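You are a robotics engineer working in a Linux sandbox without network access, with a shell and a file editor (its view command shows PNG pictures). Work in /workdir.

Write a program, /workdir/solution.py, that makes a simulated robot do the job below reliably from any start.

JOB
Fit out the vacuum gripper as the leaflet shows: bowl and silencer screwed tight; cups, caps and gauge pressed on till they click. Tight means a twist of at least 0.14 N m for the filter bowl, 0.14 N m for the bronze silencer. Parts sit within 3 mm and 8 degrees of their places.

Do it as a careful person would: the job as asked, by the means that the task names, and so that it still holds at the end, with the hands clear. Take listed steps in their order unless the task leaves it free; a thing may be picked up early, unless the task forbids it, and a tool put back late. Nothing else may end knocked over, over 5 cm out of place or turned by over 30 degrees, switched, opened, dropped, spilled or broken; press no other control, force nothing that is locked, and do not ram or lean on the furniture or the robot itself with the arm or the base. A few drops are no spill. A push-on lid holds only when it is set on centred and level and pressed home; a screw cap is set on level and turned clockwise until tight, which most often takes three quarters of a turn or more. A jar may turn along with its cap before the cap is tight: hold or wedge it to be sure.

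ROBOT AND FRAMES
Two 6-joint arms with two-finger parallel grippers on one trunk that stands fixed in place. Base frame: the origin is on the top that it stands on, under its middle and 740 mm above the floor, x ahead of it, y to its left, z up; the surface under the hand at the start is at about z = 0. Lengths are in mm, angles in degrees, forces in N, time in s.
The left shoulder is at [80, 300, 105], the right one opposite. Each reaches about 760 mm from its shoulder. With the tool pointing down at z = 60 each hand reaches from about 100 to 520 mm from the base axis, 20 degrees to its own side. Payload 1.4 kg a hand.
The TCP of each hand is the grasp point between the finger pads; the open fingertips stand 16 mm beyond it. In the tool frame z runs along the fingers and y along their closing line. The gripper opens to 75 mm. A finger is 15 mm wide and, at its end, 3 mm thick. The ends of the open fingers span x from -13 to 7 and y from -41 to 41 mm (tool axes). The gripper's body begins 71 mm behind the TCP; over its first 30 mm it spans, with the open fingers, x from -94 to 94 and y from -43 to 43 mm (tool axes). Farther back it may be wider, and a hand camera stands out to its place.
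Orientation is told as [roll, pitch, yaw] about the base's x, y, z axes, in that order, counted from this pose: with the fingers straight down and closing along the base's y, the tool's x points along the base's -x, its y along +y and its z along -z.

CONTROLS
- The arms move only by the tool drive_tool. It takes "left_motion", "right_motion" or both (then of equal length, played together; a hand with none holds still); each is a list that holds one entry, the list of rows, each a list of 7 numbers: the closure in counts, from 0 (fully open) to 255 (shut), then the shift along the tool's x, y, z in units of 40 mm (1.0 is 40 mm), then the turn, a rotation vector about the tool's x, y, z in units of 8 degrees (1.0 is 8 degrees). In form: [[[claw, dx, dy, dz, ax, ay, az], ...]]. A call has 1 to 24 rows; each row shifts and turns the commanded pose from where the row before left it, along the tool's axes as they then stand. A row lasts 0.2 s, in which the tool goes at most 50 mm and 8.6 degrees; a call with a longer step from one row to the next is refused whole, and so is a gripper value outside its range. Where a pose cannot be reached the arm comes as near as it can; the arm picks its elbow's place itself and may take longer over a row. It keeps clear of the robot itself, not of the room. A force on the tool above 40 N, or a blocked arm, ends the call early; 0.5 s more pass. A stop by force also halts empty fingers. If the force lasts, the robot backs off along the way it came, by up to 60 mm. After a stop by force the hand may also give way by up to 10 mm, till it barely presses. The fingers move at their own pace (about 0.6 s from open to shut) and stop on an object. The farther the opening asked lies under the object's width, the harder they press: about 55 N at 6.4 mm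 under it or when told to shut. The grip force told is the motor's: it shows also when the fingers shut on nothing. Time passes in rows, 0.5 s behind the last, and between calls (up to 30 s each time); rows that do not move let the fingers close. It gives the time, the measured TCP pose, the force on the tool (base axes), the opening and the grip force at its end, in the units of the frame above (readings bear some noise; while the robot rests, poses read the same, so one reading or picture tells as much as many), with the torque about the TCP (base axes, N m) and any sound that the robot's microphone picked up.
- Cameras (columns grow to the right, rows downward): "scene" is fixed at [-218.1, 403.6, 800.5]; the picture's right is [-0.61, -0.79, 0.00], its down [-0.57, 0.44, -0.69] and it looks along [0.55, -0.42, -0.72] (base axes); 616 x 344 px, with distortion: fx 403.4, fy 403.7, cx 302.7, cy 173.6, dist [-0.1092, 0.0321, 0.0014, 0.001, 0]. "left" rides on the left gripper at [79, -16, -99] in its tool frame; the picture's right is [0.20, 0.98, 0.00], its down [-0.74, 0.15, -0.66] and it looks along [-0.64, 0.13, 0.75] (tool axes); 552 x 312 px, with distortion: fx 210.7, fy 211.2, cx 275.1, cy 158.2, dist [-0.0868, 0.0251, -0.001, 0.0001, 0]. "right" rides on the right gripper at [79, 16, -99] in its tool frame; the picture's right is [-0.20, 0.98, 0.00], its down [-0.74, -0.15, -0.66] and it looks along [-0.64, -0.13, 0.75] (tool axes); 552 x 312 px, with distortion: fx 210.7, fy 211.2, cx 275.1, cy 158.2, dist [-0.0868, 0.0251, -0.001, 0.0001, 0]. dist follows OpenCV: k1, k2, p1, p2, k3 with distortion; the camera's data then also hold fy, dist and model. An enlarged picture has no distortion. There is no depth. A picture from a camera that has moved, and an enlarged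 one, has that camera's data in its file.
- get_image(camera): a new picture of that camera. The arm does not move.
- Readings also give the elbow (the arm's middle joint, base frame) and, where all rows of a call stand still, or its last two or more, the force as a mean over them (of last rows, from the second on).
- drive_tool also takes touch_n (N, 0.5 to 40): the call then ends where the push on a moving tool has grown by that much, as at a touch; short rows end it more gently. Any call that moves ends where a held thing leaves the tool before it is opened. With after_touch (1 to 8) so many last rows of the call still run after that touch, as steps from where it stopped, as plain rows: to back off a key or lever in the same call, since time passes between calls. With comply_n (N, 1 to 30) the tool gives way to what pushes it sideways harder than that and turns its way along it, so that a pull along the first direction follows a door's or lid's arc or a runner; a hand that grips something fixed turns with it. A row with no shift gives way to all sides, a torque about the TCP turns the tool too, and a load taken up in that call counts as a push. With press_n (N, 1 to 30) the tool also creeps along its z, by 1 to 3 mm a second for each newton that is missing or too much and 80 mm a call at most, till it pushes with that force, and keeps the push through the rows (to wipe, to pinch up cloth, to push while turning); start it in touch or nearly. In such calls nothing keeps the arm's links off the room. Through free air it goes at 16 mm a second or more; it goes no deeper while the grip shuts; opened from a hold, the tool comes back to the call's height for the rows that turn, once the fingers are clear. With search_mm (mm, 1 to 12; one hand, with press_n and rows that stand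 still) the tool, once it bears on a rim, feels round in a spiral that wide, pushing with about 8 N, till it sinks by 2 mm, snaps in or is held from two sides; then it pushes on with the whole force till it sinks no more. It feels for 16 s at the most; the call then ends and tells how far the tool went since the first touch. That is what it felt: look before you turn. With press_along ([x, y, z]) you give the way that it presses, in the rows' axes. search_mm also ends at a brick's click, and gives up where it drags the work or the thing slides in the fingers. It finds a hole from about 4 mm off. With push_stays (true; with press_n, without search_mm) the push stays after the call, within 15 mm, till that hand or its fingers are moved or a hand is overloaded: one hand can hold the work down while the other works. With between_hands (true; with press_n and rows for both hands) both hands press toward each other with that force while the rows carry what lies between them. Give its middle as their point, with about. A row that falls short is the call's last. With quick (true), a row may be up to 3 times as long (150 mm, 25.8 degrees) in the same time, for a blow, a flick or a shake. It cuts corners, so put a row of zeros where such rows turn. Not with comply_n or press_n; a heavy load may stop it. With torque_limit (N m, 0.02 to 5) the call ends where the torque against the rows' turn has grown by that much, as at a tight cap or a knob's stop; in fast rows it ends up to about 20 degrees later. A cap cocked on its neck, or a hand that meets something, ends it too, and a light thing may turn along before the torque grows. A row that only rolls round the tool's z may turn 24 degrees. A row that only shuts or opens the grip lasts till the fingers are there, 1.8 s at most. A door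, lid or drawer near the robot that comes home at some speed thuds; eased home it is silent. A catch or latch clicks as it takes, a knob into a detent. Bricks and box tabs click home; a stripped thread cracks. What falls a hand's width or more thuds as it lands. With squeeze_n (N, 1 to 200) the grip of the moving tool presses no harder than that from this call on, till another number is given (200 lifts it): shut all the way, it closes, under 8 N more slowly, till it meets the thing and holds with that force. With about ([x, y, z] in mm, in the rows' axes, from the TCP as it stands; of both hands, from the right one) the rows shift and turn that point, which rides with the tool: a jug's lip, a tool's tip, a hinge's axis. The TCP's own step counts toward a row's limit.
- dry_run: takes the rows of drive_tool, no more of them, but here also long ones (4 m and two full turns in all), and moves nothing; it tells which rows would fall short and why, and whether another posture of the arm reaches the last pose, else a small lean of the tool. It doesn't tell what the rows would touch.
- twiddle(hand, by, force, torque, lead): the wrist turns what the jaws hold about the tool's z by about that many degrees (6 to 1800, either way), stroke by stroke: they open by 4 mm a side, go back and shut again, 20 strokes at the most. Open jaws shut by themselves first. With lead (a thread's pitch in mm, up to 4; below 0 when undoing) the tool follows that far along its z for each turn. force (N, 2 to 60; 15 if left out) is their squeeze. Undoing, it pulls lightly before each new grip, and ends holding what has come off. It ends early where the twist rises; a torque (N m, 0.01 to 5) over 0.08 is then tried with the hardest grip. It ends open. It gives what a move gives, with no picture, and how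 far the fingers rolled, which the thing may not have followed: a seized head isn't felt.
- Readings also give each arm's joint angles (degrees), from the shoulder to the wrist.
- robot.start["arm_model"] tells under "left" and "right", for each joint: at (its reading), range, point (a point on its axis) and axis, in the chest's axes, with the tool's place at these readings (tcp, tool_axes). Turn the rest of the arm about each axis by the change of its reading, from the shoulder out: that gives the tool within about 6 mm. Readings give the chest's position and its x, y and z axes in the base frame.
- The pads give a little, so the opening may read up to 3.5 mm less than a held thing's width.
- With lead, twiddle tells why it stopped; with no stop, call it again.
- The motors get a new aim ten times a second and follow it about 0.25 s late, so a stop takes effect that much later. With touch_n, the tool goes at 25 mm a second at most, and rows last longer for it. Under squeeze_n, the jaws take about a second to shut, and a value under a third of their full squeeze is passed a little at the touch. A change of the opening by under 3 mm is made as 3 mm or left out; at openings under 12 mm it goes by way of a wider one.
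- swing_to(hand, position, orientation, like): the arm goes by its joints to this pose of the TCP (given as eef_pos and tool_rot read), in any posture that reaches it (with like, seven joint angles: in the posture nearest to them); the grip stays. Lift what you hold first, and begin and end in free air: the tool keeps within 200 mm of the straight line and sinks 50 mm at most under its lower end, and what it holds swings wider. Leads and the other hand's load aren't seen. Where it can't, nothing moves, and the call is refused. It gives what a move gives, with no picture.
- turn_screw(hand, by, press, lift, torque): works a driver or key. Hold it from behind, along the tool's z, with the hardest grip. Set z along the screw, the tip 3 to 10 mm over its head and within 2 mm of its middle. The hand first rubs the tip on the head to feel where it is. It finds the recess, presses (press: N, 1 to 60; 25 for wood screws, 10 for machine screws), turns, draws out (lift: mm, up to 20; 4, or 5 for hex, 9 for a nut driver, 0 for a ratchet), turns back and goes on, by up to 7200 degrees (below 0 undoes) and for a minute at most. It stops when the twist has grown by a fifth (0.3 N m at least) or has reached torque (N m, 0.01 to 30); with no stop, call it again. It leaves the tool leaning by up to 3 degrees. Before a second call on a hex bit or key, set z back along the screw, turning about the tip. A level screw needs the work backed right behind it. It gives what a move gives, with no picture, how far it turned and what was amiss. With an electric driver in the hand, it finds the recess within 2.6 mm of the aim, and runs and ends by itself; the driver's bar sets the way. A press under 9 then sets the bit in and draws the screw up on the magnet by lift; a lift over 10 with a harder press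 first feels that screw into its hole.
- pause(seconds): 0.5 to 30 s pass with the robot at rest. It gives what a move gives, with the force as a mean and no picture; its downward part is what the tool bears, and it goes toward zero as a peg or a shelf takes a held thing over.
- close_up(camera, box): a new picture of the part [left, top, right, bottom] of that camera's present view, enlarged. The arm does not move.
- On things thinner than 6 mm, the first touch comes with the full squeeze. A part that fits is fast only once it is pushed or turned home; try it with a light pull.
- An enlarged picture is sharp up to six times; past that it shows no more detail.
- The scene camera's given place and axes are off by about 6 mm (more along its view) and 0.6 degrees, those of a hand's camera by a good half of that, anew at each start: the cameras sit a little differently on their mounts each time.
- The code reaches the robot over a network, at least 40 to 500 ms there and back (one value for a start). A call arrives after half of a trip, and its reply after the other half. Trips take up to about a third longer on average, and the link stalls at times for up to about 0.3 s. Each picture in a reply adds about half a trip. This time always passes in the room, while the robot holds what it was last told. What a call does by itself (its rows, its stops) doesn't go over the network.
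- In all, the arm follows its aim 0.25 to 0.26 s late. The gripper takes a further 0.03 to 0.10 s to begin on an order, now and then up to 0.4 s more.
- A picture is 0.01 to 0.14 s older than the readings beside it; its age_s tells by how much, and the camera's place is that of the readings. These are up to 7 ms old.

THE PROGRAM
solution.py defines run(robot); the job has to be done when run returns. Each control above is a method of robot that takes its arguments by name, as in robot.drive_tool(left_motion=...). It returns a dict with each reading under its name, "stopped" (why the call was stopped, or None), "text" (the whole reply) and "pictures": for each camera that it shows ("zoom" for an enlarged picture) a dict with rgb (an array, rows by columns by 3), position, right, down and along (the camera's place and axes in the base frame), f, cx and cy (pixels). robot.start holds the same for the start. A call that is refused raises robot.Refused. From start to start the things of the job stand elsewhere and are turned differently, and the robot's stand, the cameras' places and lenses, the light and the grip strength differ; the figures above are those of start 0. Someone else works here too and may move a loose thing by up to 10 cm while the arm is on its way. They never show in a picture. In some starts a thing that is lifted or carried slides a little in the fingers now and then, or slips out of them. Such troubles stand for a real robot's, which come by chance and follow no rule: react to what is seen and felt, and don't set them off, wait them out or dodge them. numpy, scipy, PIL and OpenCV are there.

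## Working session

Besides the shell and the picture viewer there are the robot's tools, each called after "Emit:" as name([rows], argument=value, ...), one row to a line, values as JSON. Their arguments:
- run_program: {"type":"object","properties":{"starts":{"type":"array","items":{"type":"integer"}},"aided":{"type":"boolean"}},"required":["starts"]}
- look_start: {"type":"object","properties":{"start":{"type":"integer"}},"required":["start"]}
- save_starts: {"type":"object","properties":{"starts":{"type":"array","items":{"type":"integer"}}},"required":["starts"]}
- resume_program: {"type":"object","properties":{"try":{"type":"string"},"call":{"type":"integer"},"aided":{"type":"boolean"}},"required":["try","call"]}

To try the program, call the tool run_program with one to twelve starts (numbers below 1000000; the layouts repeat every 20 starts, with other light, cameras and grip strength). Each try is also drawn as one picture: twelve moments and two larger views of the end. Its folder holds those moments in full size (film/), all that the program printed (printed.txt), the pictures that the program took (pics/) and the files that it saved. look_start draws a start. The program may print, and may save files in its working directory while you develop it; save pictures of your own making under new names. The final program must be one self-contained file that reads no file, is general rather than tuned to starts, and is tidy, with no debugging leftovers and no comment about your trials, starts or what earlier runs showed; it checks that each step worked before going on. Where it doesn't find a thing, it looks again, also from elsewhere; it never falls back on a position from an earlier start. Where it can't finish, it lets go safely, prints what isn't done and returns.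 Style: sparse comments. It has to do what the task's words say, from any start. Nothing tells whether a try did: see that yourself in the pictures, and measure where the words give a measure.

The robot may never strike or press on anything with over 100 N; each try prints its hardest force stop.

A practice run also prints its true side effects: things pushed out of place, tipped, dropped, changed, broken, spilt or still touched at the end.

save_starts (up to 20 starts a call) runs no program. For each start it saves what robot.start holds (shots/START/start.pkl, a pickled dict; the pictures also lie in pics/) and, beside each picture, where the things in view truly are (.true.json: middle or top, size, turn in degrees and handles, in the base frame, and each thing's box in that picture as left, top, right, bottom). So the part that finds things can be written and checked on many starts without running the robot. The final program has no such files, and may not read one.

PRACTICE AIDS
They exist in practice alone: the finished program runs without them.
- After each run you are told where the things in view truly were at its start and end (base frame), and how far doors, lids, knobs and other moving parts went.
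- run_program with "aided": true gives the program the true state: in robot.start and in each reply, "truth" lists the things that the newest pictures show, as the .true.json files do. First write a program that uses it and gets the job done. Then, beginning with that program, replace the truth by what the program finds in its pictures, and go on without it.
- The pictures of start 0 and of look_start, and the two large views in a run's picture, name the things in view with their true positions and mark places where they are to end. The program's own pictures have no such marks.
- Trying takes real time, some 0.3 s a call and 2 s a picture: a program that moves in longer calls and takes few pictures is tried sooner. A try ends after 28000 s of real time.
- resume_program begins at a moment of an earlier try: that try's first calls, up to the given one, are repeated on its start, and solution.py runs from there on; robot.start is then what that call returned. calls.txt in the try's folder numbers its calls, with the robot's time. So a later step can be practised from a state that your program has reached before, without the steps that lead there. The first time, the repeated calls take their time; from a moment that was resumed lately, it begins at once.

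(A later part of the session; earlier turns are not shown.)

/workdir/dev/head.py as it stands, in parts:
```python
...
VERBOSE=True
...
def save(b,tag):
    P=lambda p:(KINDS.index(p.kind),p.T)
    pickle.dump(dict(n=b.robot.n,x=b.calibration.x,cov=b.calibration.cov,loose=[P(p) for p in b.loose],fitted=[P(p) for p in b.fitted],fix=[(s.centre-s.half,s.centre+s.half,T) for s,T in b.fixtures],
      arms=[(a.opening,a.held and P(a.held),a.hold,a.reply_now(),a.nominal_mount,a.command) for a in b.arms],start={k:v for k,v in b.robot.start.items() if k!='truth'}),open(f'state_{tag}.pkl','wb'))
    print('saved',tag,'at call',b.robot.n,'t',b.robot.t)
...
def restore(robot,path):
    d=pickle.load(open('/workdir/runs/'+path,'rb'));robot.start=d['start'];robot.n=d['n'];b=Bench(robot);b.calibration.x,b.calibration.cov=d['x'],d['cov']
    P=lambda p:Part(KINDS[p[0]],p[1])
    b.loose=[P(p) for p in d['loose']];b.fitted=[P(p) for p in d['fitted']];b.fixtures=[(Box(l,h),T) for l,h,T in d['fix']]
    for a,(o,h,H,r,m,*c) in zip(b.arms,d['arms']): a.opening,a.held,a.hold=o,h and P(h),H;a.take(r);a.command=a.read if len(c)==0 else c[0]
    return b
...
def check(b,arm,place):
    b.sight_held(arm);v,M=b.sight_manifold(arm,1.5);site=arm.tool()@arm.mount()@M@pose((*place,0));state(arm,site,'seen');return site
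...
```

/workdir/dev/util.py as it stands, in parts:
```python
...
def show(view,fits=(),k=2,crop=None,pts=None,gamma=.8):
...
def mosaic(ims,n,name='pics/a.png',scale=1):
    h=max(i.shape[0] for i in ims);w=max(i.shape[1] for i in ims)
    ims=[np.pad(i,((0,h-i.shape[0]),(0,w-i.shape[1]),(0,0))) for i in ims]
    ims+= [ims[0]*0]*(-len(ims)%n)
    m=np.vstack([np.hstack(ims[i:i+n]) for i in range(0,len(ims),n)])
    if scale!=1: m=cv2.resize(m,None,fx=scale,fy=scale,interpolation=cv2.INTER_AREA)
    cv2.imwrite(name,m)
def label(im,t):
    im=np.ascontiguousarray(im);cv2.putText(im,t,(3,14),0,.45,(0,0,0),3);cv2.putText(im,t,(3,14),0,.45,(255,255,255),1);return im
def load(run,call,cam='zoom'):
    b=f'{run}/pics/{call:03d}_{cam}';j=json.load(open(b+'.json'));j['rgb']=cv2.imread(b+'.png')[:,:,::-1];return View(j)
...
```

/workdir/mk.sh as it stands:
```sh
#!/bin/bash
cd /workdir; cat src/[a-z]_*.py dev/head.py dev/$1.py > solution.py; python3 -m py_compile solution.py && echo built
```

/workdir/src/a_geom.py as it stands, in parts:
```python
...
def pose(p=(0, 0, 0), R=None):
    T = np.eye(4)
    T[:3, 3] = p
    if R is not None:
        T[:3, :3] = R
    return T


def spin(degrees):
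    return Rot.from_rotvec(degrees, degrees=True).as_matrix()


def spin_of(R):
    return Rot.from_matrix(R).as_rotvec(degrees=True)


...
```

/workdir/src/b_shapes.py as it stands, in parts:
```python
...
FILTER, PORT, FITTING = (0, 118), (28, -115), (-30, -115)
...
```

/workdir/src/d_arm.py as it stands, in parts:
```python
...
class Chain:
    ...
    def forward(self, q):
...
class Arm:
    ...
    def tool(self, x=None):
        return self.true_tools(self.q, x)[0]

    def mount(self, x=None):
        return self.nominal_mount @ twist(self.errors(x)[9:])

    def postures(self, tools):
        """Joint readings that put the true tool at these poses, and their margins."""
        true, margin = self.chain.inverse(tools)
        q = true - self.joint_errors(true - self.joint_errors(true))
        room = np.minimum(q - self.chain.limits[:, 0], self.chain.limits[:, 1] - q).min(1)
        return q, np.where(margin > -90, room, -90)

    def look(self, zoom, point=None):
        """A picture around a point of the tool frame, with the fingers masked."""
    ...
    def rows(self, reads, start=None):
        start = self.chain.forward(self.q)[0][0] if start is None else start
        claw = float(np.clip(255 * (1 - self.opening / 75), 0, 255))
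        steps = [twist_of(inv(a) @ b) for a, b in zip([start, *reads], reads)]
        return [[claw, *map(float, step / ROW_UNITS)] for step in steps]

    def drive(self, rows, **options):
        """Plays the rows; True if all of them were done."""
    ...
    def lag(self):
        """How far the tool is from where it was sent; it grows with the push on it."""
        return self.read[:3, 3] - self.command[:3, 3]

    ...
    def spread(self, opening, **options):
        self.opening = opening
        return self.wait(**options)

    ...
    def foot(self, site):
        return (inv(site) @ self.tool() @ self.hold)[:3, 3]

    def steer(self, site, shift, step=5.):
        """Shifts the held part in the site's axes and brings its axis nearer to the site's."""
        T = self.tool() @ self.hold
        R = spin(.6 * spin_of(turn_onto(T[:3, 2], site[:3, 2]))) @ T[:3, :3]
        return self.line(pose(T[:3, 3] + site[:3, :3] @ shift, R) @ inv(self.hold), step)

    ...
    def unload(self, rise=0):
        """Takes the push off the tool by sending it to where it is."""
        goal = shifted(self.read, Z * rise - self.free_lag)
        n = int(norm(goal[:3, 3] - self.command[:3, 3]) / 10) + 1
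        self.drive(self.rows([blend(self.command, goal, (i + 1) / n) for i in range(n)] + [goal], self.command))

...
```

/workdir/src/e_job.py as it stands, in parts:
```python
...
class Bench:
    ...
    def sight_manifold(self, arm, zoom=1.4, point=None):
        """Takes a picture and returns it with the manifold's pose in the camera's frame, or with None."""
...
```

```bash
cd /workdir; python3 - <<'E'
import pickle
L=pickle.load(open('runs/015_start21/log.pkl','rb'))
for n,k,r in L:
    if n=='twiddle': print(k); print(r['text']); print('-----')
E
ls pics | head -50; ls shots/1/pics; cat shots/1/pics/000_scene.true.json | head -c 2500
```

```text
{'hand': 'left', 'by': 360, 'force': 20, 'torque': 0.25, 'lead': 2}
time_s: 563.0
left_eef_pos: [332.4, 166.7, 89.1]
left_tool_rot: [1.6, 1.4, -151.3]
left_wrist_force: [0.4, 0.1, 0.3]
left_mean force: [0.7, -0.37, 0.15]
left_torque: [0.0, -0.04, 0.05]
left_width: 75.0
left_grip_force: 0.0
left_joint angles: [33.8, 0.5, 0.0, 112.5, 64.9, 90.5, -117.5]
left_elbow: [78.9, 288.0, 368.9]
right_eef_pos: [266.2, -509.9, 222.9]
right_tool_rot: [0.1, -25.2, -45.3]
right_wrist_force: [-0.5, -0.4, -0.5]
right_mean force: [-0.01, -0.11, -0.02]
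right_torque: [-0.01, -0.03, 0.0]
right_width: 53.0
right_grip_force: 0.2
right_joint angles: [-45.6, -5.1, 0.0, 87.7, 72.2, 89.8, -0.3]
right_elbow: [58.0, -297.2, 367.8]
chest position: [0.1, 0.0, 105.0]
chest axes: [[1.0, 0.0, 0.0], [0.0, 1.0, 0.0], [0.0, 0.0, 1.0]]
fingers rolled: 117.0
strokes: 5
-----
{'hand': 'left', 'by': 360, 'force': 20, 'torque': 0.25, 'lead': 2}
time_s: 630.4
left_eef_pos: [329.4, 165.6, 82.1]
left_tool_rot: [0.8, 1.4, -151.9]
left_wrist_force: [1.1, -1.4, 1.2]
left_mean force: [1.31, -1.01, 0.71]
left_torque: [0.02, 0.02, 0.08]
left_width: 75.0
left_grip_force: 0.0
left_joint angles: [34.4, 1.0, 0.0, 113.7, 64.0, 90.8, -117.5]
left_elbow: [80.0, 286.2, 369.1]
right_eef_pos: [266.1, -509.8, 223.0]
right_tool_rot: [0.1, -25.2, -45.3]
right_wrist_force: [-0.3, -0.6, 0.4]
right_mean force: [0.18, 0.09, 0.3]
right_torque: [-0.02, -0.01, -0.02]
right_width: 53.0
right_grip_force: 0.1
right_joint angles: [-45.6, -5.1, 0.0, 87.7, 72.2, 89.7, -0.3]
right_elbow: [57.0, -297.1, 368.0]
chest position: [0.1, 0.0, 105.0]
chest axes: [[1.0, 0.0, 0.0], [0.0, 1.0, 0.0], [0.0, 0.0, 1.0]]
fingers rolled: 3.0
strokes: 3
-----
{'hand': 'left', 'by': 360, 'force': 20, 'torque': 0.25, 'lead': 2}
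time_s: 700.1
left_eef_pos: [326.4, 163.5, 74.9]
left_tool_rot: [0.2, 1.7, -152.8]
left_wrist_force: [1.2, -0.1, -0.5]
left_mean force: [0.7, 0.09, 0.44]
left_torque: [0.04, 0.05, 0.02]
left_width: 75.0
left_grip_force: 0.0
left_joint angles: [35.4, 1.3, 0.0, 115.1, 62.6, 91.4, -117.3]
left_elbow: [81.1, 284.9, 368.9]
right_eef_pos: [266.0, -509.6, 223.1]
right_tool_rot: [0.1, -25.2, -45.3]
right_wrist_force: [0.9, -0.3, -0.3]
right_mean force: [0.18, 0.09, -0.06]
right_torque: [-0.03, -0.01, -0.01]
right_width: 53.0
right_grip_force: 0.0
right_joint angles: [-45.6, -5.2, 0.0, 87.7, 72.2, 89.7, -0.3]
right_elbow: [57.0, -297.1, 368.0]
chest position: [0.1, 0.0, 105.0]
chest axes: [[1.0, 0.0, 0.0], [0.0, 1.0, 0.0], [0.0, 0.0, 1.0]]
fingers rolled: 3.0
strokes: 3
-----
a.png
all0.png
all1.png
b.png
leaf.png
parts.png
000_left.json
000_left.png
000_left.true.json
000_right.json
000_right.png
000_right.true.json
000_scene.json
000_scene.png
000_scene.true.json
{"time_s": 0.0, "things": [{"name": "spacer sleeve", "centre": [233.0, 211.0, 13.0], "size": [19.0, 19.0, 25.0], "yaw": 140.0, "tilt": 0, "foot_top_z": [0.0, 25.0], "box": [248, 157, 256, 167]}, {"name": "spacer sleeve", "centre": [182.0, 367.0, 13.0], "size": [19.0, 19.0, 25.0], "yaw": -157.0, "tilt": 0, "foot_top_z": [0.0, 25.0], "box": [196, 137, 202, 147]}, {"name": "spacer sleeve", "centre": [437.0, 208.0, 13.0], "size": [19.0, 19.0, 25.0], "yaw": 122.0, "tilt": 0, "foot_top_z": [0.0, 25.0], "box": [299, 105, 306, 116]}, {"name": "spacer sleeve", "centre": [283.0, 347.0, 13.0], "size": [19.0, 19.0, 25.0], "yaw": 105.0, "tilt": 0, "foot_top_z": [0.0, 25.0], "box": [224, 115, 233, 125]}, {"name": "filter element", "centre": [460.0, -208.0, 13.0], "size": [24.0, 24.0, 26.0], "yaw": -16.0, "tilt": 0, "foot_top_z": [0.0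, 26.0], "box": [425, 191, 437, 202]}, {"name": "ejector cartridge", "centre": [156.0, -20.0, 22.0], "size": [17.0, 17.0, 43.0], "yaw": 21.0, "tilt": 0, "foot_top_z": [0.0, 43.0], "box": [297, 234, 304, 243]}, {"name": "suction cup", "centre": [114.0, 137.0, 18.0], "size": [35.0, 35.0, 36.0], "yaw": -69.0, "tilt": 0, "foot_top_z": [0.0, 36.0], "box": [234, 203, 248, 218]}, {"name": "suction cup", "centre": [231.0, 125.0, 18.0], "size": [35.0, 35.0, 36.0], "yaw": -64.0, "tilt": 0, "foot_top_z": [0.0, 36.0], "box": [268, 173, 283, 188]}, {"name": "suction cup", "centre": [154.0, 48.0, 18.0], "size": [35.0, 35.0, 36.0], "yaw": -55.0, "tilt": 0, "foot_top_z": [0.0, 36.0], "box": [271, 214, 286, 229]}, {"name": "suction cup", "centre": [420.0, 398.0, 18.0], "size": [35.0, 35.0, 36.0], "yaw": 128.0, "tilt": 0, "foot_top_z": [0.0, 36.0], "box": [242, 67, 254, 82]}, {"name": "blanking cap", "centre": [216.0, -213.0, 9.0], "size": [16.0, 16.0, 18.0], "yaw": 96.0, "tilt": 0, "foot_top_z": [0.0, 18.0], "box": [372, 268, 379, 275]}, {"name": "blanking cap", "centre": [399.0, -114.0, 9.0], "size": [16.0, 16.0, 18.0], "yaw": -21.0, "tilt": 0, "foot_top_z": [0.0, 18.0], "box": [384, 189, 391, 196]}, {"name": "filter bowl", "centre": [348.0, -344.0, 22.0], "size": [41.0, 41.0, 44.0], "yaw": -116.0, "tilt": 0, "foot_top_z": [0.0, 44.0]}, {"name": "bronze silencer", "centre": [235.0, -59.0, 16.0], "size": [32.0, 32.0, 45.0], "yaw": 123.0, "tilt": 90, "foot_top_z": [0.0, 32.0], "box": [323, 218, 342, 233]}, {"name": "vacuum gauge", "centre": [389.0, -232.0, 38.0], "size": [40.0, 40.0, 34.0], "yaw": -81.0, "tilt": 0, "foot_top_z": [21.0, 55.0], "box": [418, 211
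```

View /workdir/pics/leaf.png

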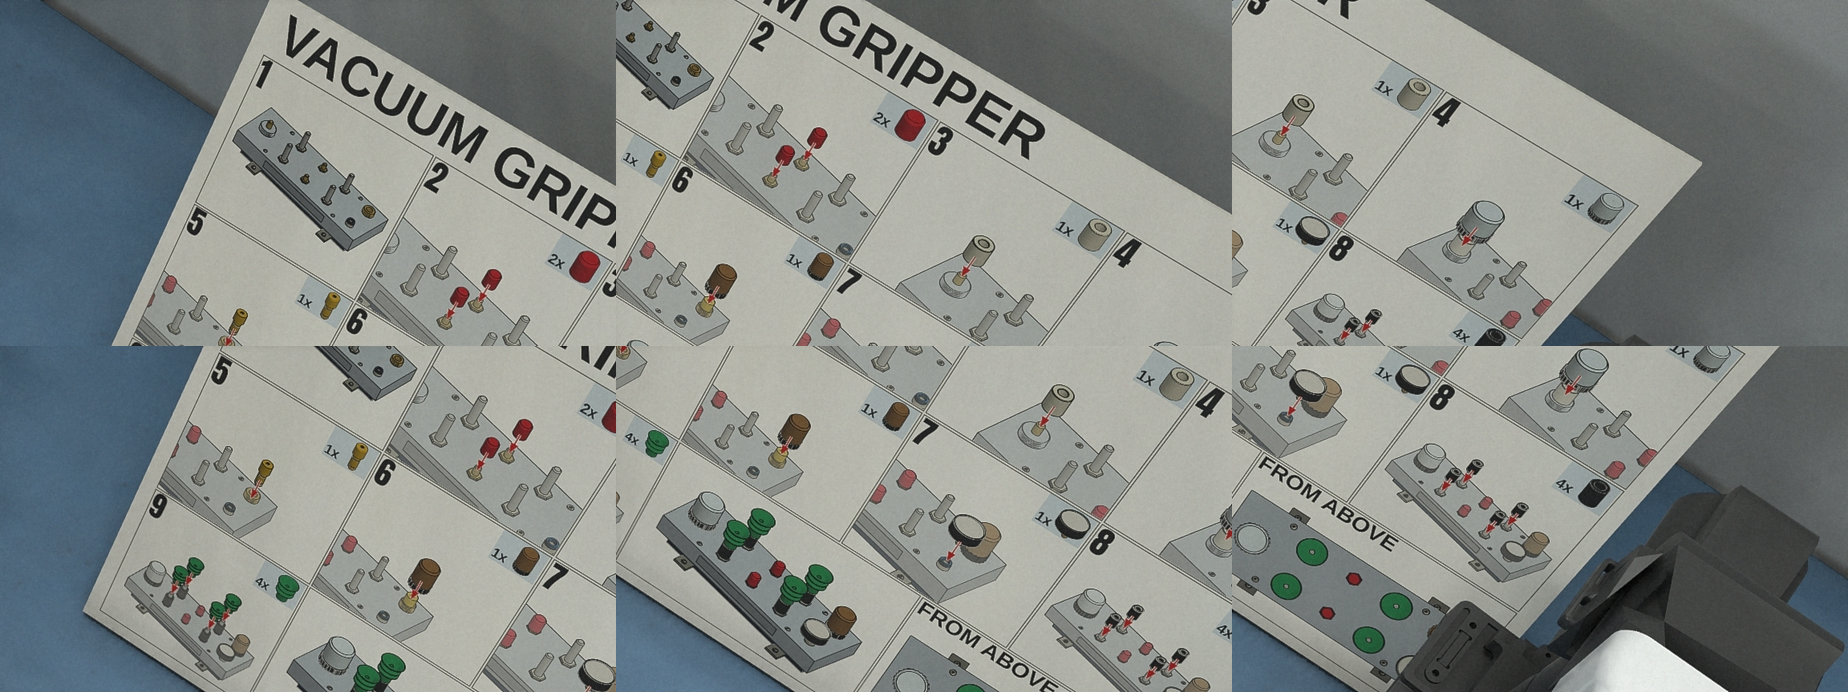

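```bash
cd /workdir; ls runs/015_start21 runs/015_start21/pics; cat > dev/t16.py <<'E'
exec(open('src/a_geom.py').read()+open('src/b_shapes.py').read()+open('src/c_vision.py').read()+open('dev/util.py').read())
ims=[]
for c in (394,399,405,408):
    v=load('runs/015_start21',c);ims.append(label(show(v,k=1.3),str(c)))
mosaic(ims,2)
E
python3 dev/t16.py
```

```text
runs/015_start21:
calls.txt
film
film.png
log.pkl
n0394_held.jpg
n0395_manifold.jpg
n0398_manifold.jpg
n0401_manifold.jpg
n0404_manifold.jpg
n0407_manifold.jpg
pics
printed.txt
solution.py

runs/015_start21/pics:
439_zoom.json
439_zoom.png
440_zoom.json
440_zoom.png
441_zoom.json
441_zoom.png
445_zoom.json
445_zoom.png
446_zoom.json
446_zoom.png
449_zoom.json
449_zoom.png
450_zoom.json
450_zoom.png
453_zoom.json
453_zoom.png
454_zoom.json
454_zoom.png
456_zoom.json
456_zoom.png
457_zoom.json
457_zoom.pngTraceback (most recent call last):
  File "/workdir/dev/t16.py", line 4, in <module>
    v=load('runs/015_start21',c);ims.append(label(show(v,k=1.3),str(c)))
  File "<string>", line 453, in load
FileNotFoundError: [Errno 2] No such file or directory: 'runs/015_start21/pics/394_zoom.json'
```

```bash
cd /workdir; tail -22 runs/015_start21/calls.txt | cut -c1-150; sed -i 's/(394,399,405,408)/(439,446,454,457)/' dev/t16.py; python3 dev/t16.py
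```

```text
387 488.1 s drive_tool
388 489.2 s drive_tool
389 490.2 s drive_tool
390 491.3 s drive_tool
391 492.4 s drive_tool
392 492.5 s close_up
393 493.2 s close_up
394 493.5 s close_up
395 494.3 s close_up
396 496.4 s drive_tool
397 563.0 s twiddle
398 563.1 s close_up
399 564.3 s close_up
400 630.4 s twiddle
401 630.5 s close_up
402 631.8 s close_up
403 700.1 s twiddle
404 700.2 s close_up
405 701.3 s close_up
406 703.3 s drive_tool
407 703.4 s close_up
408 704.7 s close_up
```

View /workdir/pics/a.png

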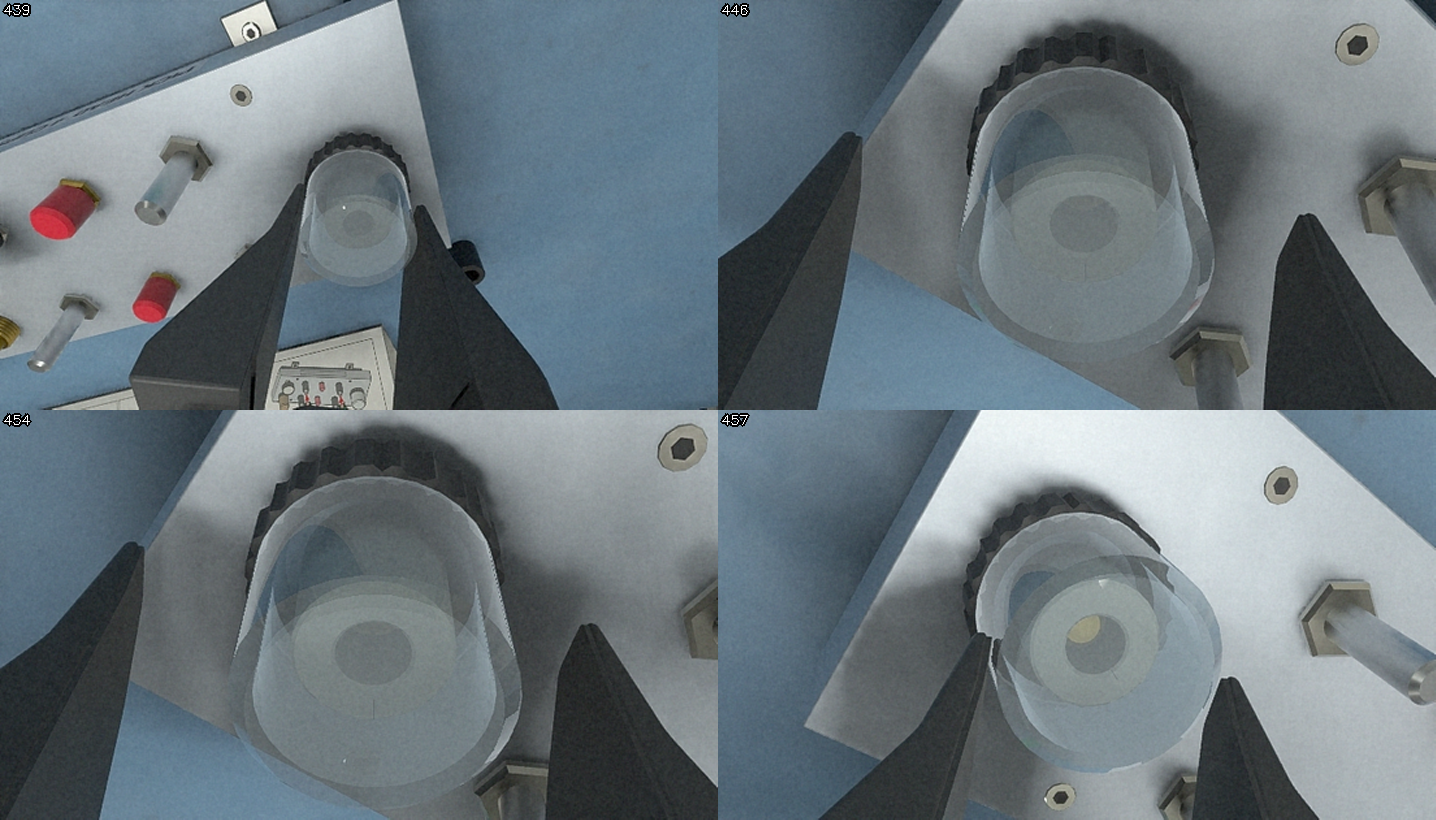

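```bash
cd /workdir; cat > dev/x8.py <<'E'
def tr(robot,name):
    for t in (robot.truth['things'] if isinstance(robot.truth,dict) else robot.truth):
        if t['name']==name: return t['centre'],t['yaw'],t['tilt'],t['foot_top_z']
def turn(arm,site,deg,step=5,**k):
    T=arm.tool();n=int(abs(deg)/step+.5)
    tools=np.array([site@pose(R=spin(Z*deg*(i+1)/n))@inv(site)@T for i in range(n)])
    reads=arm.chain.forward(arm.postures(tools)[0])[0]
    return arm.drive(arm.rows(list(reads)+[reads[-1]]),**k)
def st(arm,site,tag):
    now=inv(site)@arm.tool()@arm.hold
    print(tag,'foot',now[:3,3],'lean',np.degrees(now[:2,2]),'q7 %.1f'%arm.q[5],'F',arm.force,'tq',np.array(arm.reply[arm.side+'_torque'])*100,'lag',arm.lag(),'rl',spin_of(arm.read[:3,:3]@arm.command[:3,:3].T),'w',arm.width)
def main(robot):
    global VERBOSE;VERBOSE=False
    b=restore(robot,'014_start21/state_bowlon.pkl');L,R=b.arms;arm=L;arm.free_lag=Z*3
    site=check(b,arm,FILTER);print(tr(robot,'filter bowl'));st(arm,site,'0')
    for s in range(3):
        while arm.q[5]>-100:
            ok=turn(arm,site,-15,torque_limit=.2);st(arm,site,' t')
            if int(arm.q[5]/15)%3==0 or not ok: arm.look(3);print(tr(robot,'filter bowl'))
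            if not ok: break
        if not ok: break
        arm.unload();arm.spread(55,squeeze_n=200);turn(arm,site,100-arm.q[5],7.5)
        v,M=b.sight_manifold(arm,1.5);site=arm.tool()@arm.mount()@M@pose((*FILTER,0));print(tr(robot,'filter bowl'))
        st(arm,site,'back');f=arm.foot(site);arm.steer(site,np.r_[-.8*f[:2],7-f[2]]);st(arm,site,'back');arm.spread(0,squeeze_n=30);arm.steer(site,-Z*6);st(arm,site,'grip')
    save(b,'tight')
E
./mk.sh x8
```

```text
built
```

Emit:
resume_program(try="014_start21", call=393, aided=true)

```text
start 21: the program ran to its end; ended at 595 s after 75 calls; force stops 0; side effects: head bowl is still touched; picture: runs/016_start21/film.png
truly, at the start (base frame, mm): spacer sleeve middle [233.0, 211.0, 13.0], turned 140.0 degrees; spacer sleeve middle [182.0, 367.0, 13.0], turned -157.0 degrees; spacer sleeve middle [437.0, 208.0, 13.0], turned 122.0 degrees; spacer sleeve middle [283.0, 347.0, 13.0], turned 105.0 degrees; filter element middle [460.0, -208.0, 13.0], turned -16.0 degrees; ejector cartridge middle [156.0, -20.0, 22.0], turned 21.0 degrees; suction cup middle [114.0, 137.0, 18.0], turned -69.0 degrees; suction cup middle [231.0, 125.0, 18.0], turned -64.0 degrees; suction cup middle [154.0, 48.0, 18.0], turned -55.0 degrees; suction cup middle [420.0, 398.0, 18.0], turned 128.0 degrees; blanking cap middle [216.0, -213.0, 9.0], turned 96.0 degrees; blanking cap middle [399.0, -114.0, 9.0], turned -21.0 degrees; filter bowl middle [348.0, -344.0, 22.0], turned -116.0 degrees; bronze silencer middle [235.0, -59.0, 16.0], turned 123.0 degrees; vacuum gauge middle [389.0, -232.0, 38.0], turned -81.0 degrees; parts stand middle [385.0, -207.0, 17.0], turned -81.0 degrees
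truly, at the end (base frame, mm): spacer sleeve middle [306.0, -5.0, 63.0], turned 110.0 degrees; spacer sleeve middle [182.0, 367.0, 13.0], turned -157.0 degrees; spacer sleeve middle [437.0, 208.0, 13.0], turned 122.0 degrees; spacer sleeve middle [283.0, 347.0, 13.0], turned 105.0 degrees; filter element middle [335.0, 168.0, 69.0], turned -6.0 degrees; ejector cartridge middle [363.0, -65.0, 50.0], turned 53.0 degrees; suction cup middle [114.0, 137.0, 18.0], turned -69.0 degrees; suction cup middle [306.0, -5.0, 93.0], turned 37.0 degrees; suction cup middle [154.0, 48.0, 18.0], turned -55.0 degrees; suction cup middle [420.0, 398.0, 18.0], turned 128.0 degrees; blanking cap middle [306.0, 50.0, 60.0], turned 29.0 degrees; blanking cap middle [364.0, 50.0, 59.0], turned -57.0 degrees; filter bowl middle [335.0, 168.0, 71.0], turned 83.0 degrees; bronze silencer middle [235.0, -59.0, 16.0], turned 123.0 degrees; vacuum gauge middle [305.0, -65.0, 61.0], turned -110.0 degrees; gripper leaflet middle [598.0, -67.0, 133.0], turned -87.0 degrees
 lag [-0.6 -1.3  7.4] rl [-0.6 -0.7  1.1] w 39.4
 t foot [-0.1 -1.1  6.1] lean [-0.1  1.2] q7 56.1 F [-1.6  0.2  0.6] tq [7. 0. 6.] lag [-0.5 -1.3  7.4] rl [-0.7 -0.5  1.1] w 39.4
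([335.0, 168.0, 72.0], -96.0, 0, [50.0, 94.0])
 t foot [-0.  -1.7  5.8] lean [-0.1  1.3] q7 42.5 F [-4.6  1.7  1.7] tq [ 8. -5.  6.] lag [-0.3 -1.9  7.1] rl [-0.8 -0.8  1.2] w 39.4
 t foot [-0.5 -1.6  5.8] lean [0.4 1.3] q7 28.9 F [-1.9  0.1  2.5] tq [ 8. -1.  5.] lag [-0.3 -1.9  7. ] rl [-0.8 -0.7  1. ] w 39.4
 t foot [-0.5 -0.7  5.9] lean [0.7 1.1] q7 15.5 F [-2.6  0.1  0.6] tq [7. 8. 9.] lag [ 0.2 -1.2  7.1] rl [-0.8 -0.6  1. ] w 39.4
 t foot [-1.  -1.4  5.9] lean [0.8 1. ] q7 2.5 F [1.6 0.7 2.2] tq [ 5. 10. 10.] lag [-0.3 -2.   7.2] rl [-0.9 -0.9  1. ] w 39.4
([335.0, 168.0, 72.0], -157.0, 0, [50.0, 94.0])
 t foot [-1.2 -1.5  5.9] lean [1.1 0.8] q7 -10.5 F [ 1.8 -0.1  3.6] tq [-9.  0.  9.] lag [-0.1 -2.4  7.1] rl [-1.  -0.8  1.1] w 39.4
([335.0, 168.0, 72.0], -172.0, 0, [50.0, 94.0])
 t foot [-1.1 -0.9  6. ] lean [1.5 0.3] q7 -23.8 F [-0.7 -0.9  3.3] tq [  0. -38.   7.] lag [ 0.5 -2.3  7.2] rl [-0.7 -0.5  1.1] w 39.4
 t foot [-1.2 -0.3  6.2] lean [ 1.5 -0.3] q7 -37.0 F [ 0.8 -1.   4.7] tq [8. 2. 5.] lag [ 0.6 -2.1  7.4] rl [-0.6 -0.6  1.1] w 39.4
 t foot [-1.3 -0.5  6.5] lean [ 1.3 -0.7] q7 -50.3 F [ 5.1 -2.6  4.7] tq [10. 34.  4.] lag [ 0.4 -2.7  7.7] rl [-0.6 -0.7  1.2] w 39.4
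([335.0, 168.0, 72.0], 143.0, 0, [50.0, 94.0])
 t foot [-0.9 -0.   6.5] lean [ 1. -1.] q7 -64.4 F [ 1.3 -1.6  4.5] tq [-15. -14.   6.] lag [ 0.8 -2.6  7.7] rl [-0.5 -0.7  1. ] w 39.4
 t foot [-0.3  0.7  6.5] lean [ 0.9 -1.2] q7 -78.9 F [ 0.4 -1.   3.8] tq [ -6. -13.   3.] lag [ 1.5 -2.   7.7] rl [-0.5 -0.6  1. ] w 39.4
 t foot [-0.   0.8  6.6] lean [ 0.4 -1.4] q7 -94.0 F [ 1.1 -0.6  2.5] tq [-11.   3.   7.] lag [ 1.5 -2.   7.8] rl [-0.6 -0.7  0.7] w 39.4
([335.0, 168.0, 71.0], 97.0, 0, [49.0, 93.0])
 t foot [0.4 0.8 6.7] lean [-0.4 -1.6] q7 -108.4 F [-0.4 -0.7  4.3] tq [-41.  -7.   6.] lag [ 1.5 -2.1  7.9] rl [-0.4 -1.1  1.5] w 39.4
([335.0, 168.0, 71.0], 83.0, 0, [49.0, 93.0])
back foot [-0.1 -0.2  5.1] lean [-0.3  1.4] q7 82.8 F [-3.   1.4 -3. ] tq [-6. -3. -6.] lag [-1.9  0.1  1.4] rl [0.3 0.3 0. ] w 55.3
back foot [1.3 0.6 8.1] lean [-0.5  1. ] q7 83.1 F [ 3.1 -0.8  0.1] tq [5. 5. 2.] lag [-0.6  1.   2.6] rl [-0.2 -0.1  0.3] w 55.3
grip foot [ 0.9 -0.4  7.5] lean [-0.5  0.9] q7 83.3 F [-0.7  1.7  3.5] tq [ 1. -4.  0.] lag [-1.2  0.3  8.1] rl [-0.6 -0.4  0.2] w 39.4
saved tight at call 468 t 594.6
```

```bash
cd /workdir; cut -c1-170 runs/016_start21/printed.txt | head -42
```

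```text
    seen foot [-0.9  0.4  8.5] lean [-0.2 -0. ] F [ 0.7 -0.4  7.9] tq [17.  5. -2.] lag [-0.7  0.9 12.5] w 40.0 t 492.4
([335.0, 168.0, 74.0], -96.0, 0, [52.0, 96.0])
0 foot [-0.9  0.4  8.5] lean [-0.2 -0. ] q7 -1.2 F [ 0.7 -0.4  7.9] tq [17.  5. -2.] lag [-0.7  0.9 12.5] rl [ 0.4 -1.2  0.3] w 40.0
 t foot [-1.   0.   8.7] lean [-0.   0.3] q7 -13.8 F [ 0.3 -0.8  7.2] tq [16.  2.  4.] lag [-0.8  0.5 12.6] rl [ 0.2 -1.   1.1] w 39.8
([335.0, 168.0, 74.0], -110.0, 0, [52.0, 96.0])
 t foot [-0.7  0.3  8.7] lean [0.  0.4] q7 -27.4 F [ 0.3 -0.8  6.8] tq [  6. -10.   5.] lag [-0.5  0.6 12.7] rl [ 0.  -1.1  0.9] w 39.8
 t foot [-0.2  0.7  8.7] lean [0.3 0.4] q7 -40.6 F [-0.3 -0.5  7.3] tq [  0. -17.   2.] lag [-0.1  0.8 12.7] rl [ 0.1 -0.9  1.4] w 39.8
 t foot [0.1 0.9 8.9] lean [0.3 0.5] q7 -54.8 F [ 0.8 -1.   7.6] tq [-1. -2.  4.] lag [ 0.   1.2 12.9] rl [-0.1 -1.   1.1] w 39.8
([335.0, 168.0, 74.0], -156.0, 0, [52.0, 96.0])
 t foot [0.4 1.  9.1] lean [0.4 0.4] q7 -69.0 F [ 0.3 -0.2  8. ] tq [-3.  0.  6.] lag [ 0.1  1.4 13.2] rl [-0.2 -1.   1.1] w 39.8
 t foot [0.7 0.5 8.8] lean [0.4 0.1] q7 -83.7 F [-0.5  1.1  6.7] tq [-6. 14.  3.] lag [ 0.1  0.9 12.9] rl [-0.  -1.1  0.9] w 39.8
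 t foot [1.4 1.2 9. ] lean [ 0.4 -0.2] q7 -98.3 F [-1.7  0.8  6.5] tq [-27. -11.   6.] lag [ 0.6  1.7 13.1] rl [ 0.2 -1.1  1.5] w 39.8
([335.0, 168.0, 74.0], 159.0, 0, [52.0, 96.0])
 t foot [1.8 1.4 8.9] lean [-0.  -0.5] q7 -114.3 F [-3.2  0.8  6.8] tq [-19. -19.   3.] lag [ 0.5  2.2 13. ] rl [ 0.4 -1.5  1. ] w 39.8
([335.0, 168.0, 74.0], 144.0, 0, [52.0, 96.0])
back foot [-0.1 -4.   5.8] lean [0.2 0.7] q7 85.2 F [ 1.5 -1.   1. ] tq [-1.  3. -2.] lag [-0.5 -1.7  1. ] rl [ 0.3  0.2 -0.1] w 55.0
back foot [ 0.9 -1.   7.6] lean [-0.   0.8] q7 85.0 F [1.5 0.1 0.8] tq [-1. -5. -1.] lag [ 0.4 -1.5  1.7] rl [-0.2  0.1  0.3] w 55.0
grip foot [ 0.5 -0.4  6.6] lean [-0.4  0.7] q7 84.9 F [ 2.7 -1.1  4.5] tq [28. 28. -4.] lag [-0.2 -0.8  6.8] rl [-0.4 -0.3  0.2] w 39.4
 t foot [-0.1 -0.9  6.3] lean [-0.3  1. ] q7 71.4 F [-0.6  0.   1.1] tq [34. 23.  7.] lag [-0.8 -1.1  6.5] rl [-0.7 -0.4  1.2] w 39.4
 t foot [-0.3 -1.1  6. ] lean [-0.1  1.1] q7 57.2 F [-0.8  0.1  1.7] tq [33. 22.  2.] lag [-0.8 -1.3  6.2] rl [-0.7 -0.5  1.1] w 39.4
([335.0, 168.0, 73.0], 114.0, 0, [51.0, 95.0])
 t foot [-0.7 -1.   5.8] lean [0.3 1. ] q7 43.7 F [-1.7  0.5  0.6] tq [ 15. -13.   9.] lag [-0.8 -1.3  6.1] rl [-0.7 -0.4  1.3] w 39.4
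 t foot [-0.9 -1.1  6. ] lean [0.2 1. ] q7 30.1 F [-2.7 -0.1  0.5] tq [ 15. -18.   6.] lag [-0.9 -1.6  6.2] rl [-0.7 -0.7  1.1] w 39.4
 t foot [-0.6 -0.6  5.8] lean [0.4 0.9] q7 16.8 F [-2.1  0.1  2. ] tq [ 27. -16.   7.] lag [-0.4 -1.5  6.1] rl [-0.7 -0.7  1.1] w 39.4
 t foot [-0.9 -0.3  5.9] lean [0.8 0.7] q7 3.8 F [-3.2  0.1  1.2] tq [ 18. -30.   6.] lag [-0.5 -1.4  6.1] rl [-0.6 -0.5  1.3] w 39.4
([335.0, 168.0, 73.0], 54.0, 0, [51.0, 95.0])
 t foot [-1.  -0.3  6. ] lean [0.8 0.5] q7 -9.5 F [-0.7 -0.4  2.4] tq [20. -5.  5.] lag [-0.7 -1.6  6.2] rl [-0.7 -0.7  1.1] w 39.4
([335.0, 168.0, 73.0], 39.0, 0, [51.0, 95.0])
 t foot [-0.6  0.3  5.9] lean [1.  0.1] q7 -22.6 F [ 1.4 -0.9  4.9] tq [ 18. -15.   8.] lag [-0.2 -1.4  6.1] rl [-0.5 -0.6  1.3] w 39.2
 t foot [-0.7 -0.1  6.2] lean [ 0.9 -0.1] q7 -36.0 F [ 4.  -3.2  4.4] tq [13.  7.  4.] lag [-0.4 -1.9  6.4] rl [-0.6 -0.7  1. ] w 39.2
 t foot [-0.7  0.4  6.3] lean [ 1.  -0.5] q7 -49.4 F [ 0.8 -1.9  4.6] tq [14. -2.  7.] lag [-0.3 -1.6  6.5] rl [-0.5 -0.5  1.3] w 39.2
([335.0, 168.0, 73.0], -7.0, 0, [51.0, 95.0])
 t foot [-0.3  0.7  6.2] lean [ 0.9 -0.7] q7 -63.4 F [ 0.  -0.3  3. ] tq [-5. -9.  6.] lag [-0.  -1.4  6.4] rl [-0.5 -0.5  1.3] w 39.2
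 t foot [-0.2  1.   6.3] lean [ 0.8 -0.8] q7 -78.2 F [-1.3  1.   1.5] tq [-8. -3.  6.] lag [-0.1 -1.1  6.5] rl [-0.6 -0.4  0.9] w 39.2
 t foot [-0.1  0.7  6.5] lean [ 0.5 -1. ] q7 -92.6 F [0.1 0.4 3.7] tq [-31. -13.   3.] lag [-0.3 -1.5  6.7] rl [-0.5 -0.5  1.2] w 39.2
([335.0, 168.0, 72.0], -52.0, 0, [50.0, 95.0])
 t foot [0.7 1.2 6.5] lean [-0.  -1.2] q7 -108.1 F [0.9 0.2 4. ] tq [-24.   9.   7.] lag [ 0.2 -1.   6.7] rl [-0.4 -0.7  1.1] w 39.2
([335.0, 168.0, 72.0], -67.0, 0, [50.0, 94.0])
back foot [ 0.6 -1.   5.6] lean [-0.3  0.8] q7 83.4 F [ 1.7 -0.5  0.6] tq [-1.  3. -2.] lag [-0.4 -1.   2.1] rl [ 0.2  0.2 -0.2] w 55.2
back foot [ 0.3 -1.2  6.6] lean [-0.5  0.7] q7 83.9 F [ 1.1  0.  -0.7] tq [-7. -1. -1.] lag [-0.5 -1.8  1.7] rl [-0.1 -0.1  0.1] w 55.2
grip foot [ 0.4 -0.9  6.7] lean [-0.6  0.5] q7 83.9 F [3.5 0.1 4.4] tq [ 8.  9. -1.] lag [-0.6 -1.4  7.9] rl [-0.3 -0.6  0.1] w 39.5
 t foot [ 0.2 -1.   6.1] lean [-0.6  1. ] q7 70.2 F [-1.4 -0.2  1.9] tq [-3. -3.  9.] lag [-0.6 -1.3  7.4] rl [-0.6 -0.7  1.1] w 39.4
```

```bash
cd /workdir; python3 - <<'E'
s=open('dev/x8.py').read()
s=s[:s.index('def main')]
open('dev/h8.py','w').write(s)
open('dev/x9.py','w').write(s+'''
def main(robot):
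    global VERBOSE;VERBOSE=False
    b=restore(robot,'016_start21/state_tight.pkl');L,R=b.arms;arm=L;arm.free_lag=Z*3
    v,M=b.sight_manifold(arm,1.5);site=arm.tool()@arm.mount()@M@pose((*FILTER,0))
    for s in range(5):
        while arm.q[5]>-90:
            ok=turn(arm,site,-30,torque_limit=.15)
            if not ok or arm.reply['left_torque'][2]>.11: st(arm,site,' t');ok=False;break
        arm.look(3);print(tr(robot,'filter bowl'))
        if not ok: break
        arm.unload();arm.spread(55,squeeze_n=200);turn(arm,site,115-arm.q[5],7.5)
        v,M=b.sight_manifold(arm,1.5);site=arm.tool()@arm.mount()@M@pose((*FILTER,0))
        f=arm.foot(site);arm.steer(site,np.r_[-.8*f[:2],6-f[2]]);arm.spread(0,squeeze_n=30);arm.steer(site,-Z*3);st(arm,site,'grip')
    save(b,'tight')
    for k in range(22):
        if arm.q[5]<-114: break
        turn(arm,site,-4,2);arm.look(6);t=tr(robot,'filter bowl');print('q7 %.1f'%arm.q[5],'tq',arm.reply['left_torque'][2],'rl %.1f'%spin_of(arm.read[:3,:3]@arm.command[:3,:3].T)[2],t[1],t[3])
''')
E
./mk.sh x9
```

```text
built
```

Emit:
resume_program(try="016_start21", call=468, aided=true)

```text
start 21: the program ran to its end; ended at 697 s after 82 calls; force stops 0; side effects: head bowl is still touched; picture: runs/017_start21/film.png
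truly, at the start (base frame, mm): spacer sleeve middle [233.0, 211.0, 13.0], turned 140.0 degrees; spacer sleeve middle [182.0, 367.0, 13.0], turned -157.0 degrees; spacer sleeve middle [437.0, 208.0, 13.0], turned 122.0 degrees; spacer sleeve middle [283.0, 347.0, 13.0], turned 105.0 degrees; filter element middle [460.0, -208.0, 13.0], turned -16.0 degrees; ejector cartridge middle [156.0, -20.0, 22.0], turned 21.0 degrees; suction cup middle [114.0, 137.0, 18.0], turned -69.0 degrees; suction cup middle [231.0, 125.0, 18.0], turned -64.0 degrees; suction cup middle [154.0, 48.0, 18.0], turned -55.0 degrees; suction cup middle [420.0, 398.0, 18.0], turned 128.0 degrees; blanking cap middle [216.0, -213.0, 9.0], turned 96.0 degrees; blanking cap middle [399.0, -114.0, 9.0], turned -21.0 degrees; filter bowl middle [348.0, -344.0, 22.0], turned -116.0 degrees; bronze silencer middle [235.0, -59.0, 16.0], turned 123.0 degrees; vacuum gauge middle [389.0, -232.0, 38.0], turned -81.0 degrees; parts stand middle [385.0, -207.0, 17.0], turned -81.0 degrees
truly, at the end (base frame, mm): spacer sleeve middle [306.0, -5.0, 63.0], turned 110.0 degrees; spacer sleeve middle [182.0, 367.0, 13.0], turned -157.0 degrees; spacer sleeve middle [437.0, 208.0, 13.0], turned 122.0 degrees; spacer sleeve middle [283.0, 347.0, 13.0], turned 105.0 degrees; filter element middle [335.0, 168.0, 69.0], turned -6.0 degrees; ejector cartridge middle [363.0, -65.0, 50.0], turned 53.0 degrees; suction cup middle [114.0, 137.0, 18.0], turned -69.0 degrees; suction cup middle [306.0, -5.0, 93.0], turned 37.0 degrees; suction cup middle [154.0, 48.0, 18.0], turned -55.0 degrees; suction cup middle [420.0, 398.0, 18.0], turned 128.0 degrees; blanking cap middle [306.0, 50.0, 60.0], turned 29.0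 degrees; blanking cap middle [364.0, 50.0, 59.0], turned -57.0 degrees; filter bowl middle [335.0, 168.0, 68.0], turned -96.0 degrees; bronze silencer middle [235.0, -59.0, 16.0], turned 123.0 degrees; vacuum gauge middle [305.0, -65.0, 61.0], turned -110.0 degrees; gripper leaflet middle [598.0, -67.0, 133.0], turned -87.0 degrees
([335.0, 168.0, 70.0], -127.0, 0, [48.0, 92.0])
grip foot [0.4 0.2 5.8] lean [-0.1  0.5] q7 98.1 F [1.2 1.4 4.5] tq [9. 2. 2.] lag [-0.4  0.9  5.7] rl [-0.1 -0.1  0.2] w 39.8
([335.0, 168.0, 69.0], 24.0, 0, [47.0, 91.0])
grip foot [ 0.6 -0.3  6. ] lean [-0.4  0.3] q7 98.7 F [ 2.  -0.3  2.1] tq [17. 31. -6.] lag [-2.5 -0.1  6.8] rl [-0.1 -0.4  0.2] w 39.8
      [505] drive_tool: stopped in row 6 (left hand): the torque grew by the amount asked; the commanded pose is now the measured one
 t foot [-1.2 -0.2  5.1] lean [1.  0.3] q7 -6.2 F [-0.1  0.4  0. ] tq [ -8.   4. -21.] lag [0. 0. 0.] rl [0. 0. 0.] w 39.7
([335.0, 168.0, 68.0], -89.0, 0, [46.0, 90.0])
saved tight at call 506 t 663.6
q7 -7.3 tq 0.3 rl 2.5 -90.0 [46.0, 90.0]
q7 -10.4 tq 0.27 rl 3.0 -93.0 [46.0, 90.0]
q7 -14.0 tq 0.35 rl 2.9 -96.0 [46.0, 90.0]
q7 -17.7 tq 0.24 rl 2.8 -96.0 [46.0, 90.0]
q7 -19.5 tq 0.54 rl 4.6 -96.0 [46.0, 90.0]
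q7 -21.4 tq 0.75 rl 6.4 -96.0 [46.0, 90.0]
q7 -25.4 tq 0.76 rl 5.9 -96.0 [46.0, 90.0]
q7 -29.0 tq 0.75 rl 5.9 -96.0 [46.0, 90.0]
q7 -33.5 tq 0.59 rl 5.2 -96.0 [46.0, 90.0]
q7 -38.3 tq 0.41 rl 3.8 -96.0 [46.0, 90.0]
q7 -43.0 tq 0.28 rl 2.6 -96.0 [46.0, 90.0]
q7 -45.5 tq 0.34 rl 3.6 -96.0 [46.0, 90.0]
q7 -47.6 tq 0.61 rl 5.4 -96.0 [46.0, 90.0]
q7 -51.2 tq 0.74 rl 5.7 -96.0 [46.0, 90.0]
q7 -55.3 tq 0.64 rl 5.3 -96.0 [46.0, 90.0]
q7 -59.1 tq 0.62 rl 5.3 -96.0 [46.0, 90.0]
q7 -64.0 tq 0.42 rl 4.1 -96.0 [46.0, 90.0]
q7 -68.6 tq 0.31 rl 3.4 -96.0 [46.0, 90.0]
q7 -72.5 tq 0.36 rl 3.3 -96.0 [46.0, 90.0]
q7 -74.7 tq 0.56 rl 5.1 -96.0 [46.0, 90.0]
q7 -79.1 tq 0.55 rl 4.8 -96.0 [46.0, 90.0]
q7 -82.5 tq 0.72 rl 5.5 -96.0 [46.0, 90.0]
```

```bash
cd /workdir; python3 - <<'E'
import pickle,numpy as np,json
np.set_printoptions(suppress=True,linewidth=200,precision=2)
for s in range(20):
    d=pickle.load(open(f'shots/{s}/start.pkl','rb'));p=d['pictures']['scene']
    T=json.load(open(f'shots/{s}/pics/000_scene.true.json'))['things']
    lf=[(t['centre'],t['yaw']) for t in T if 'leaflet' in t['name']]; g=[t['centre'] for t in T if 'gauge' in t['name']]; si=[(t['centre'][:2],t['yaw']) for t in T if 'silencer' in t['name']]
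    print(s,np.round(p['position']),np.array(p['along']),round(p['f']),len(T),lf,g,si)
print(d['arm_model']['left']['range'],d['arm_model']['left']['point'],list(p.keys()),list(d.keys()))
E
```

```text
0 [-218.  404.  800.] [ 0.55 -0.42 -0.72] 403 16 [([629.0, -166.0, 133.0], -89.0)] [[394.0, -378.0, 38.0]] [([278.0, -481.0], 42.0)]
1 [   2. -163. 1086.] [ 0.26  0.22 -0.94] 431 16 [] [[389.0, -232.0, 38.0]] [([235.0, -59.0], 123.0)]
2 [ -38.   90. 1020.] [ 0.32 -0.08 -0.94] 356 16 [] [[305.0, -338.0, 38.0]] [([299.0, -216.0], 25.0)]
3 [  83.  -77. 1019.] [ 0.3   0.12 -0.95] 429 16 [] [[443.0, -261.0, 38.0]] [([380.0, -217.0], 97.0)]
4 [ -30.  144. 1102.] [ 0.3  -0.14 -0.94] 386 16 [([657.0, -79.0, 133.0], -93.0)] [[344.0, -388.0, 38.0]] [([235.0, -375.0], 179.0)]
5 [ 105.  -15. 1131.] [ 0.15  0.05 -0.99] 387 16 [] [[442.0, -293.0, 38.0]] [([271.0, -272.0], 117.0)]
6 [ -21. -267. 1393.] [ 0.23  0.16 -0.96] 431 16 [] [[423.0, -378.0, 38.0]] [([508.0, -332.0], 67.0)]
7 [ 140.  -35. 1037.] [ 0.18  0.02 -0.98] 388 16 [] [[518.0, -173.0, 38.0]] [([437.0, -351.0], -3.0)]
8 [ -68.  -36. 1053.] [ 0.31 -0.03 -0.95] 350 16 [] [[497.0, -283.0, 38.0]] [([510.0, -369.0], 63.0)]
9 [ 127.  -38. 1104.] [ 0.12  0.06 -0.99] 362 16 [] [[477.0, -247.0, 38.0]] [([348.0, -408.0], -20.0)]
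10 [-105.  363. 1443.] [ 0.25 -0.13 -0.96] 431 16 [] [[418.0, -189.0, 38.0]] [([316.0, -267.0], 162.0)]
11 [ -86.   90. 1066.] [ 0.36  0.02 -0.93] 393 16 [] [[355.0, -154.0, 38.0]] [([339.0, -270.0], -99.0)]
12 [ -26.  106. 1401.] [ 0.23 -0.09 -0.97] 431 16 [([675.0, -158.0, 133.0], -90.0)] [[405.0, -346.0, 38.0]] [([509.0, -427.0], -103.0)]
13 [ -77. -410. 1428.] [ 0.27  0.22 -0.94] 431 16 [([680.0, -125.0, 133.0], -89.0)] [[312.0, -362.0, 38.0]] [([446.0, -420.0], 96.0)]
14 [ -32.  -66. 1063.] [ 0.33  0.15 -0.93] 427 16 [([665.0, 37.0, 133.0], -91.0)] [[443.0, -297.0, 38.0]] [([206.0, -300.0], 14.0)]
15 [ -40.  110. 1111.] [ 0.26 -0.03 -0.96] 363 16 [] [[312.0, -261.0, 38.0]] [([442.0, -373.0], -161.0)]
16 [-297. -839. 1059.] [ 0.36  0.62 -0.69] 431 16 [] [[409.0, -200.0, 38.0]] [([226.0, -392.0], -166.0)]
17 [ 158. -201. 1017.] [ 0.17  0.29 -0.94] 431 16 [] [[437.0, -186.0, 38.0]] [([289.0, -56.0], -157.0)]
18 [ -90. -525. 1417.] [ 0.26  0.24 -0.94] 431 16 [([660.0, -184.0, 133.0], -95.0)] [[426.0, -486.0, 38.0]] [([88.0, -461.0], 11.0)]
19 [  78. -248. 1106.] [ 0.24  0.3  -0.92] 431 16 [] [[446.0, -244.0, 38.0]] [([308.0, -351.0], 55.0)]
[[-148.0, 173.0], [-88.0, 118.0], [0.0, 0.0], [2.0, 175.0], [-88.0, 88.0], [2.0, 178.0], [-118.0, 118.0]] [[60.0, 300.0, -40.9], [80.0, 299.8, 0.0], [80.0, 299.8, 0.0], [192.0, 299.0, 239.1], [443.4, 297.2, 259.5], [482.3, 297.0, 185.2], [442.5, 297.1, 150.2]] ['position', 'right', 'down', 'along', 'f', 'cx', 'cy', 'fy', 'dist', 'model', 'age_s', 'rgb'] ['stopped', 'text', 'time_s', 'left_eef_pos', 'left_tool_rot', 'left_wrist_force', 'left_torque', 'left_width', 'left_grip_force', 'left_joint angles', 'left_elbow', 'right_eef_pos', 'right_tool_rot', 'right_wrist_force', 'right_torque', 'right_width', 'right_grip_force', 'right_joint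 angles', 'right_elbow', 'chest position', 'chest axes', 'pictures', 'arm_model']
```

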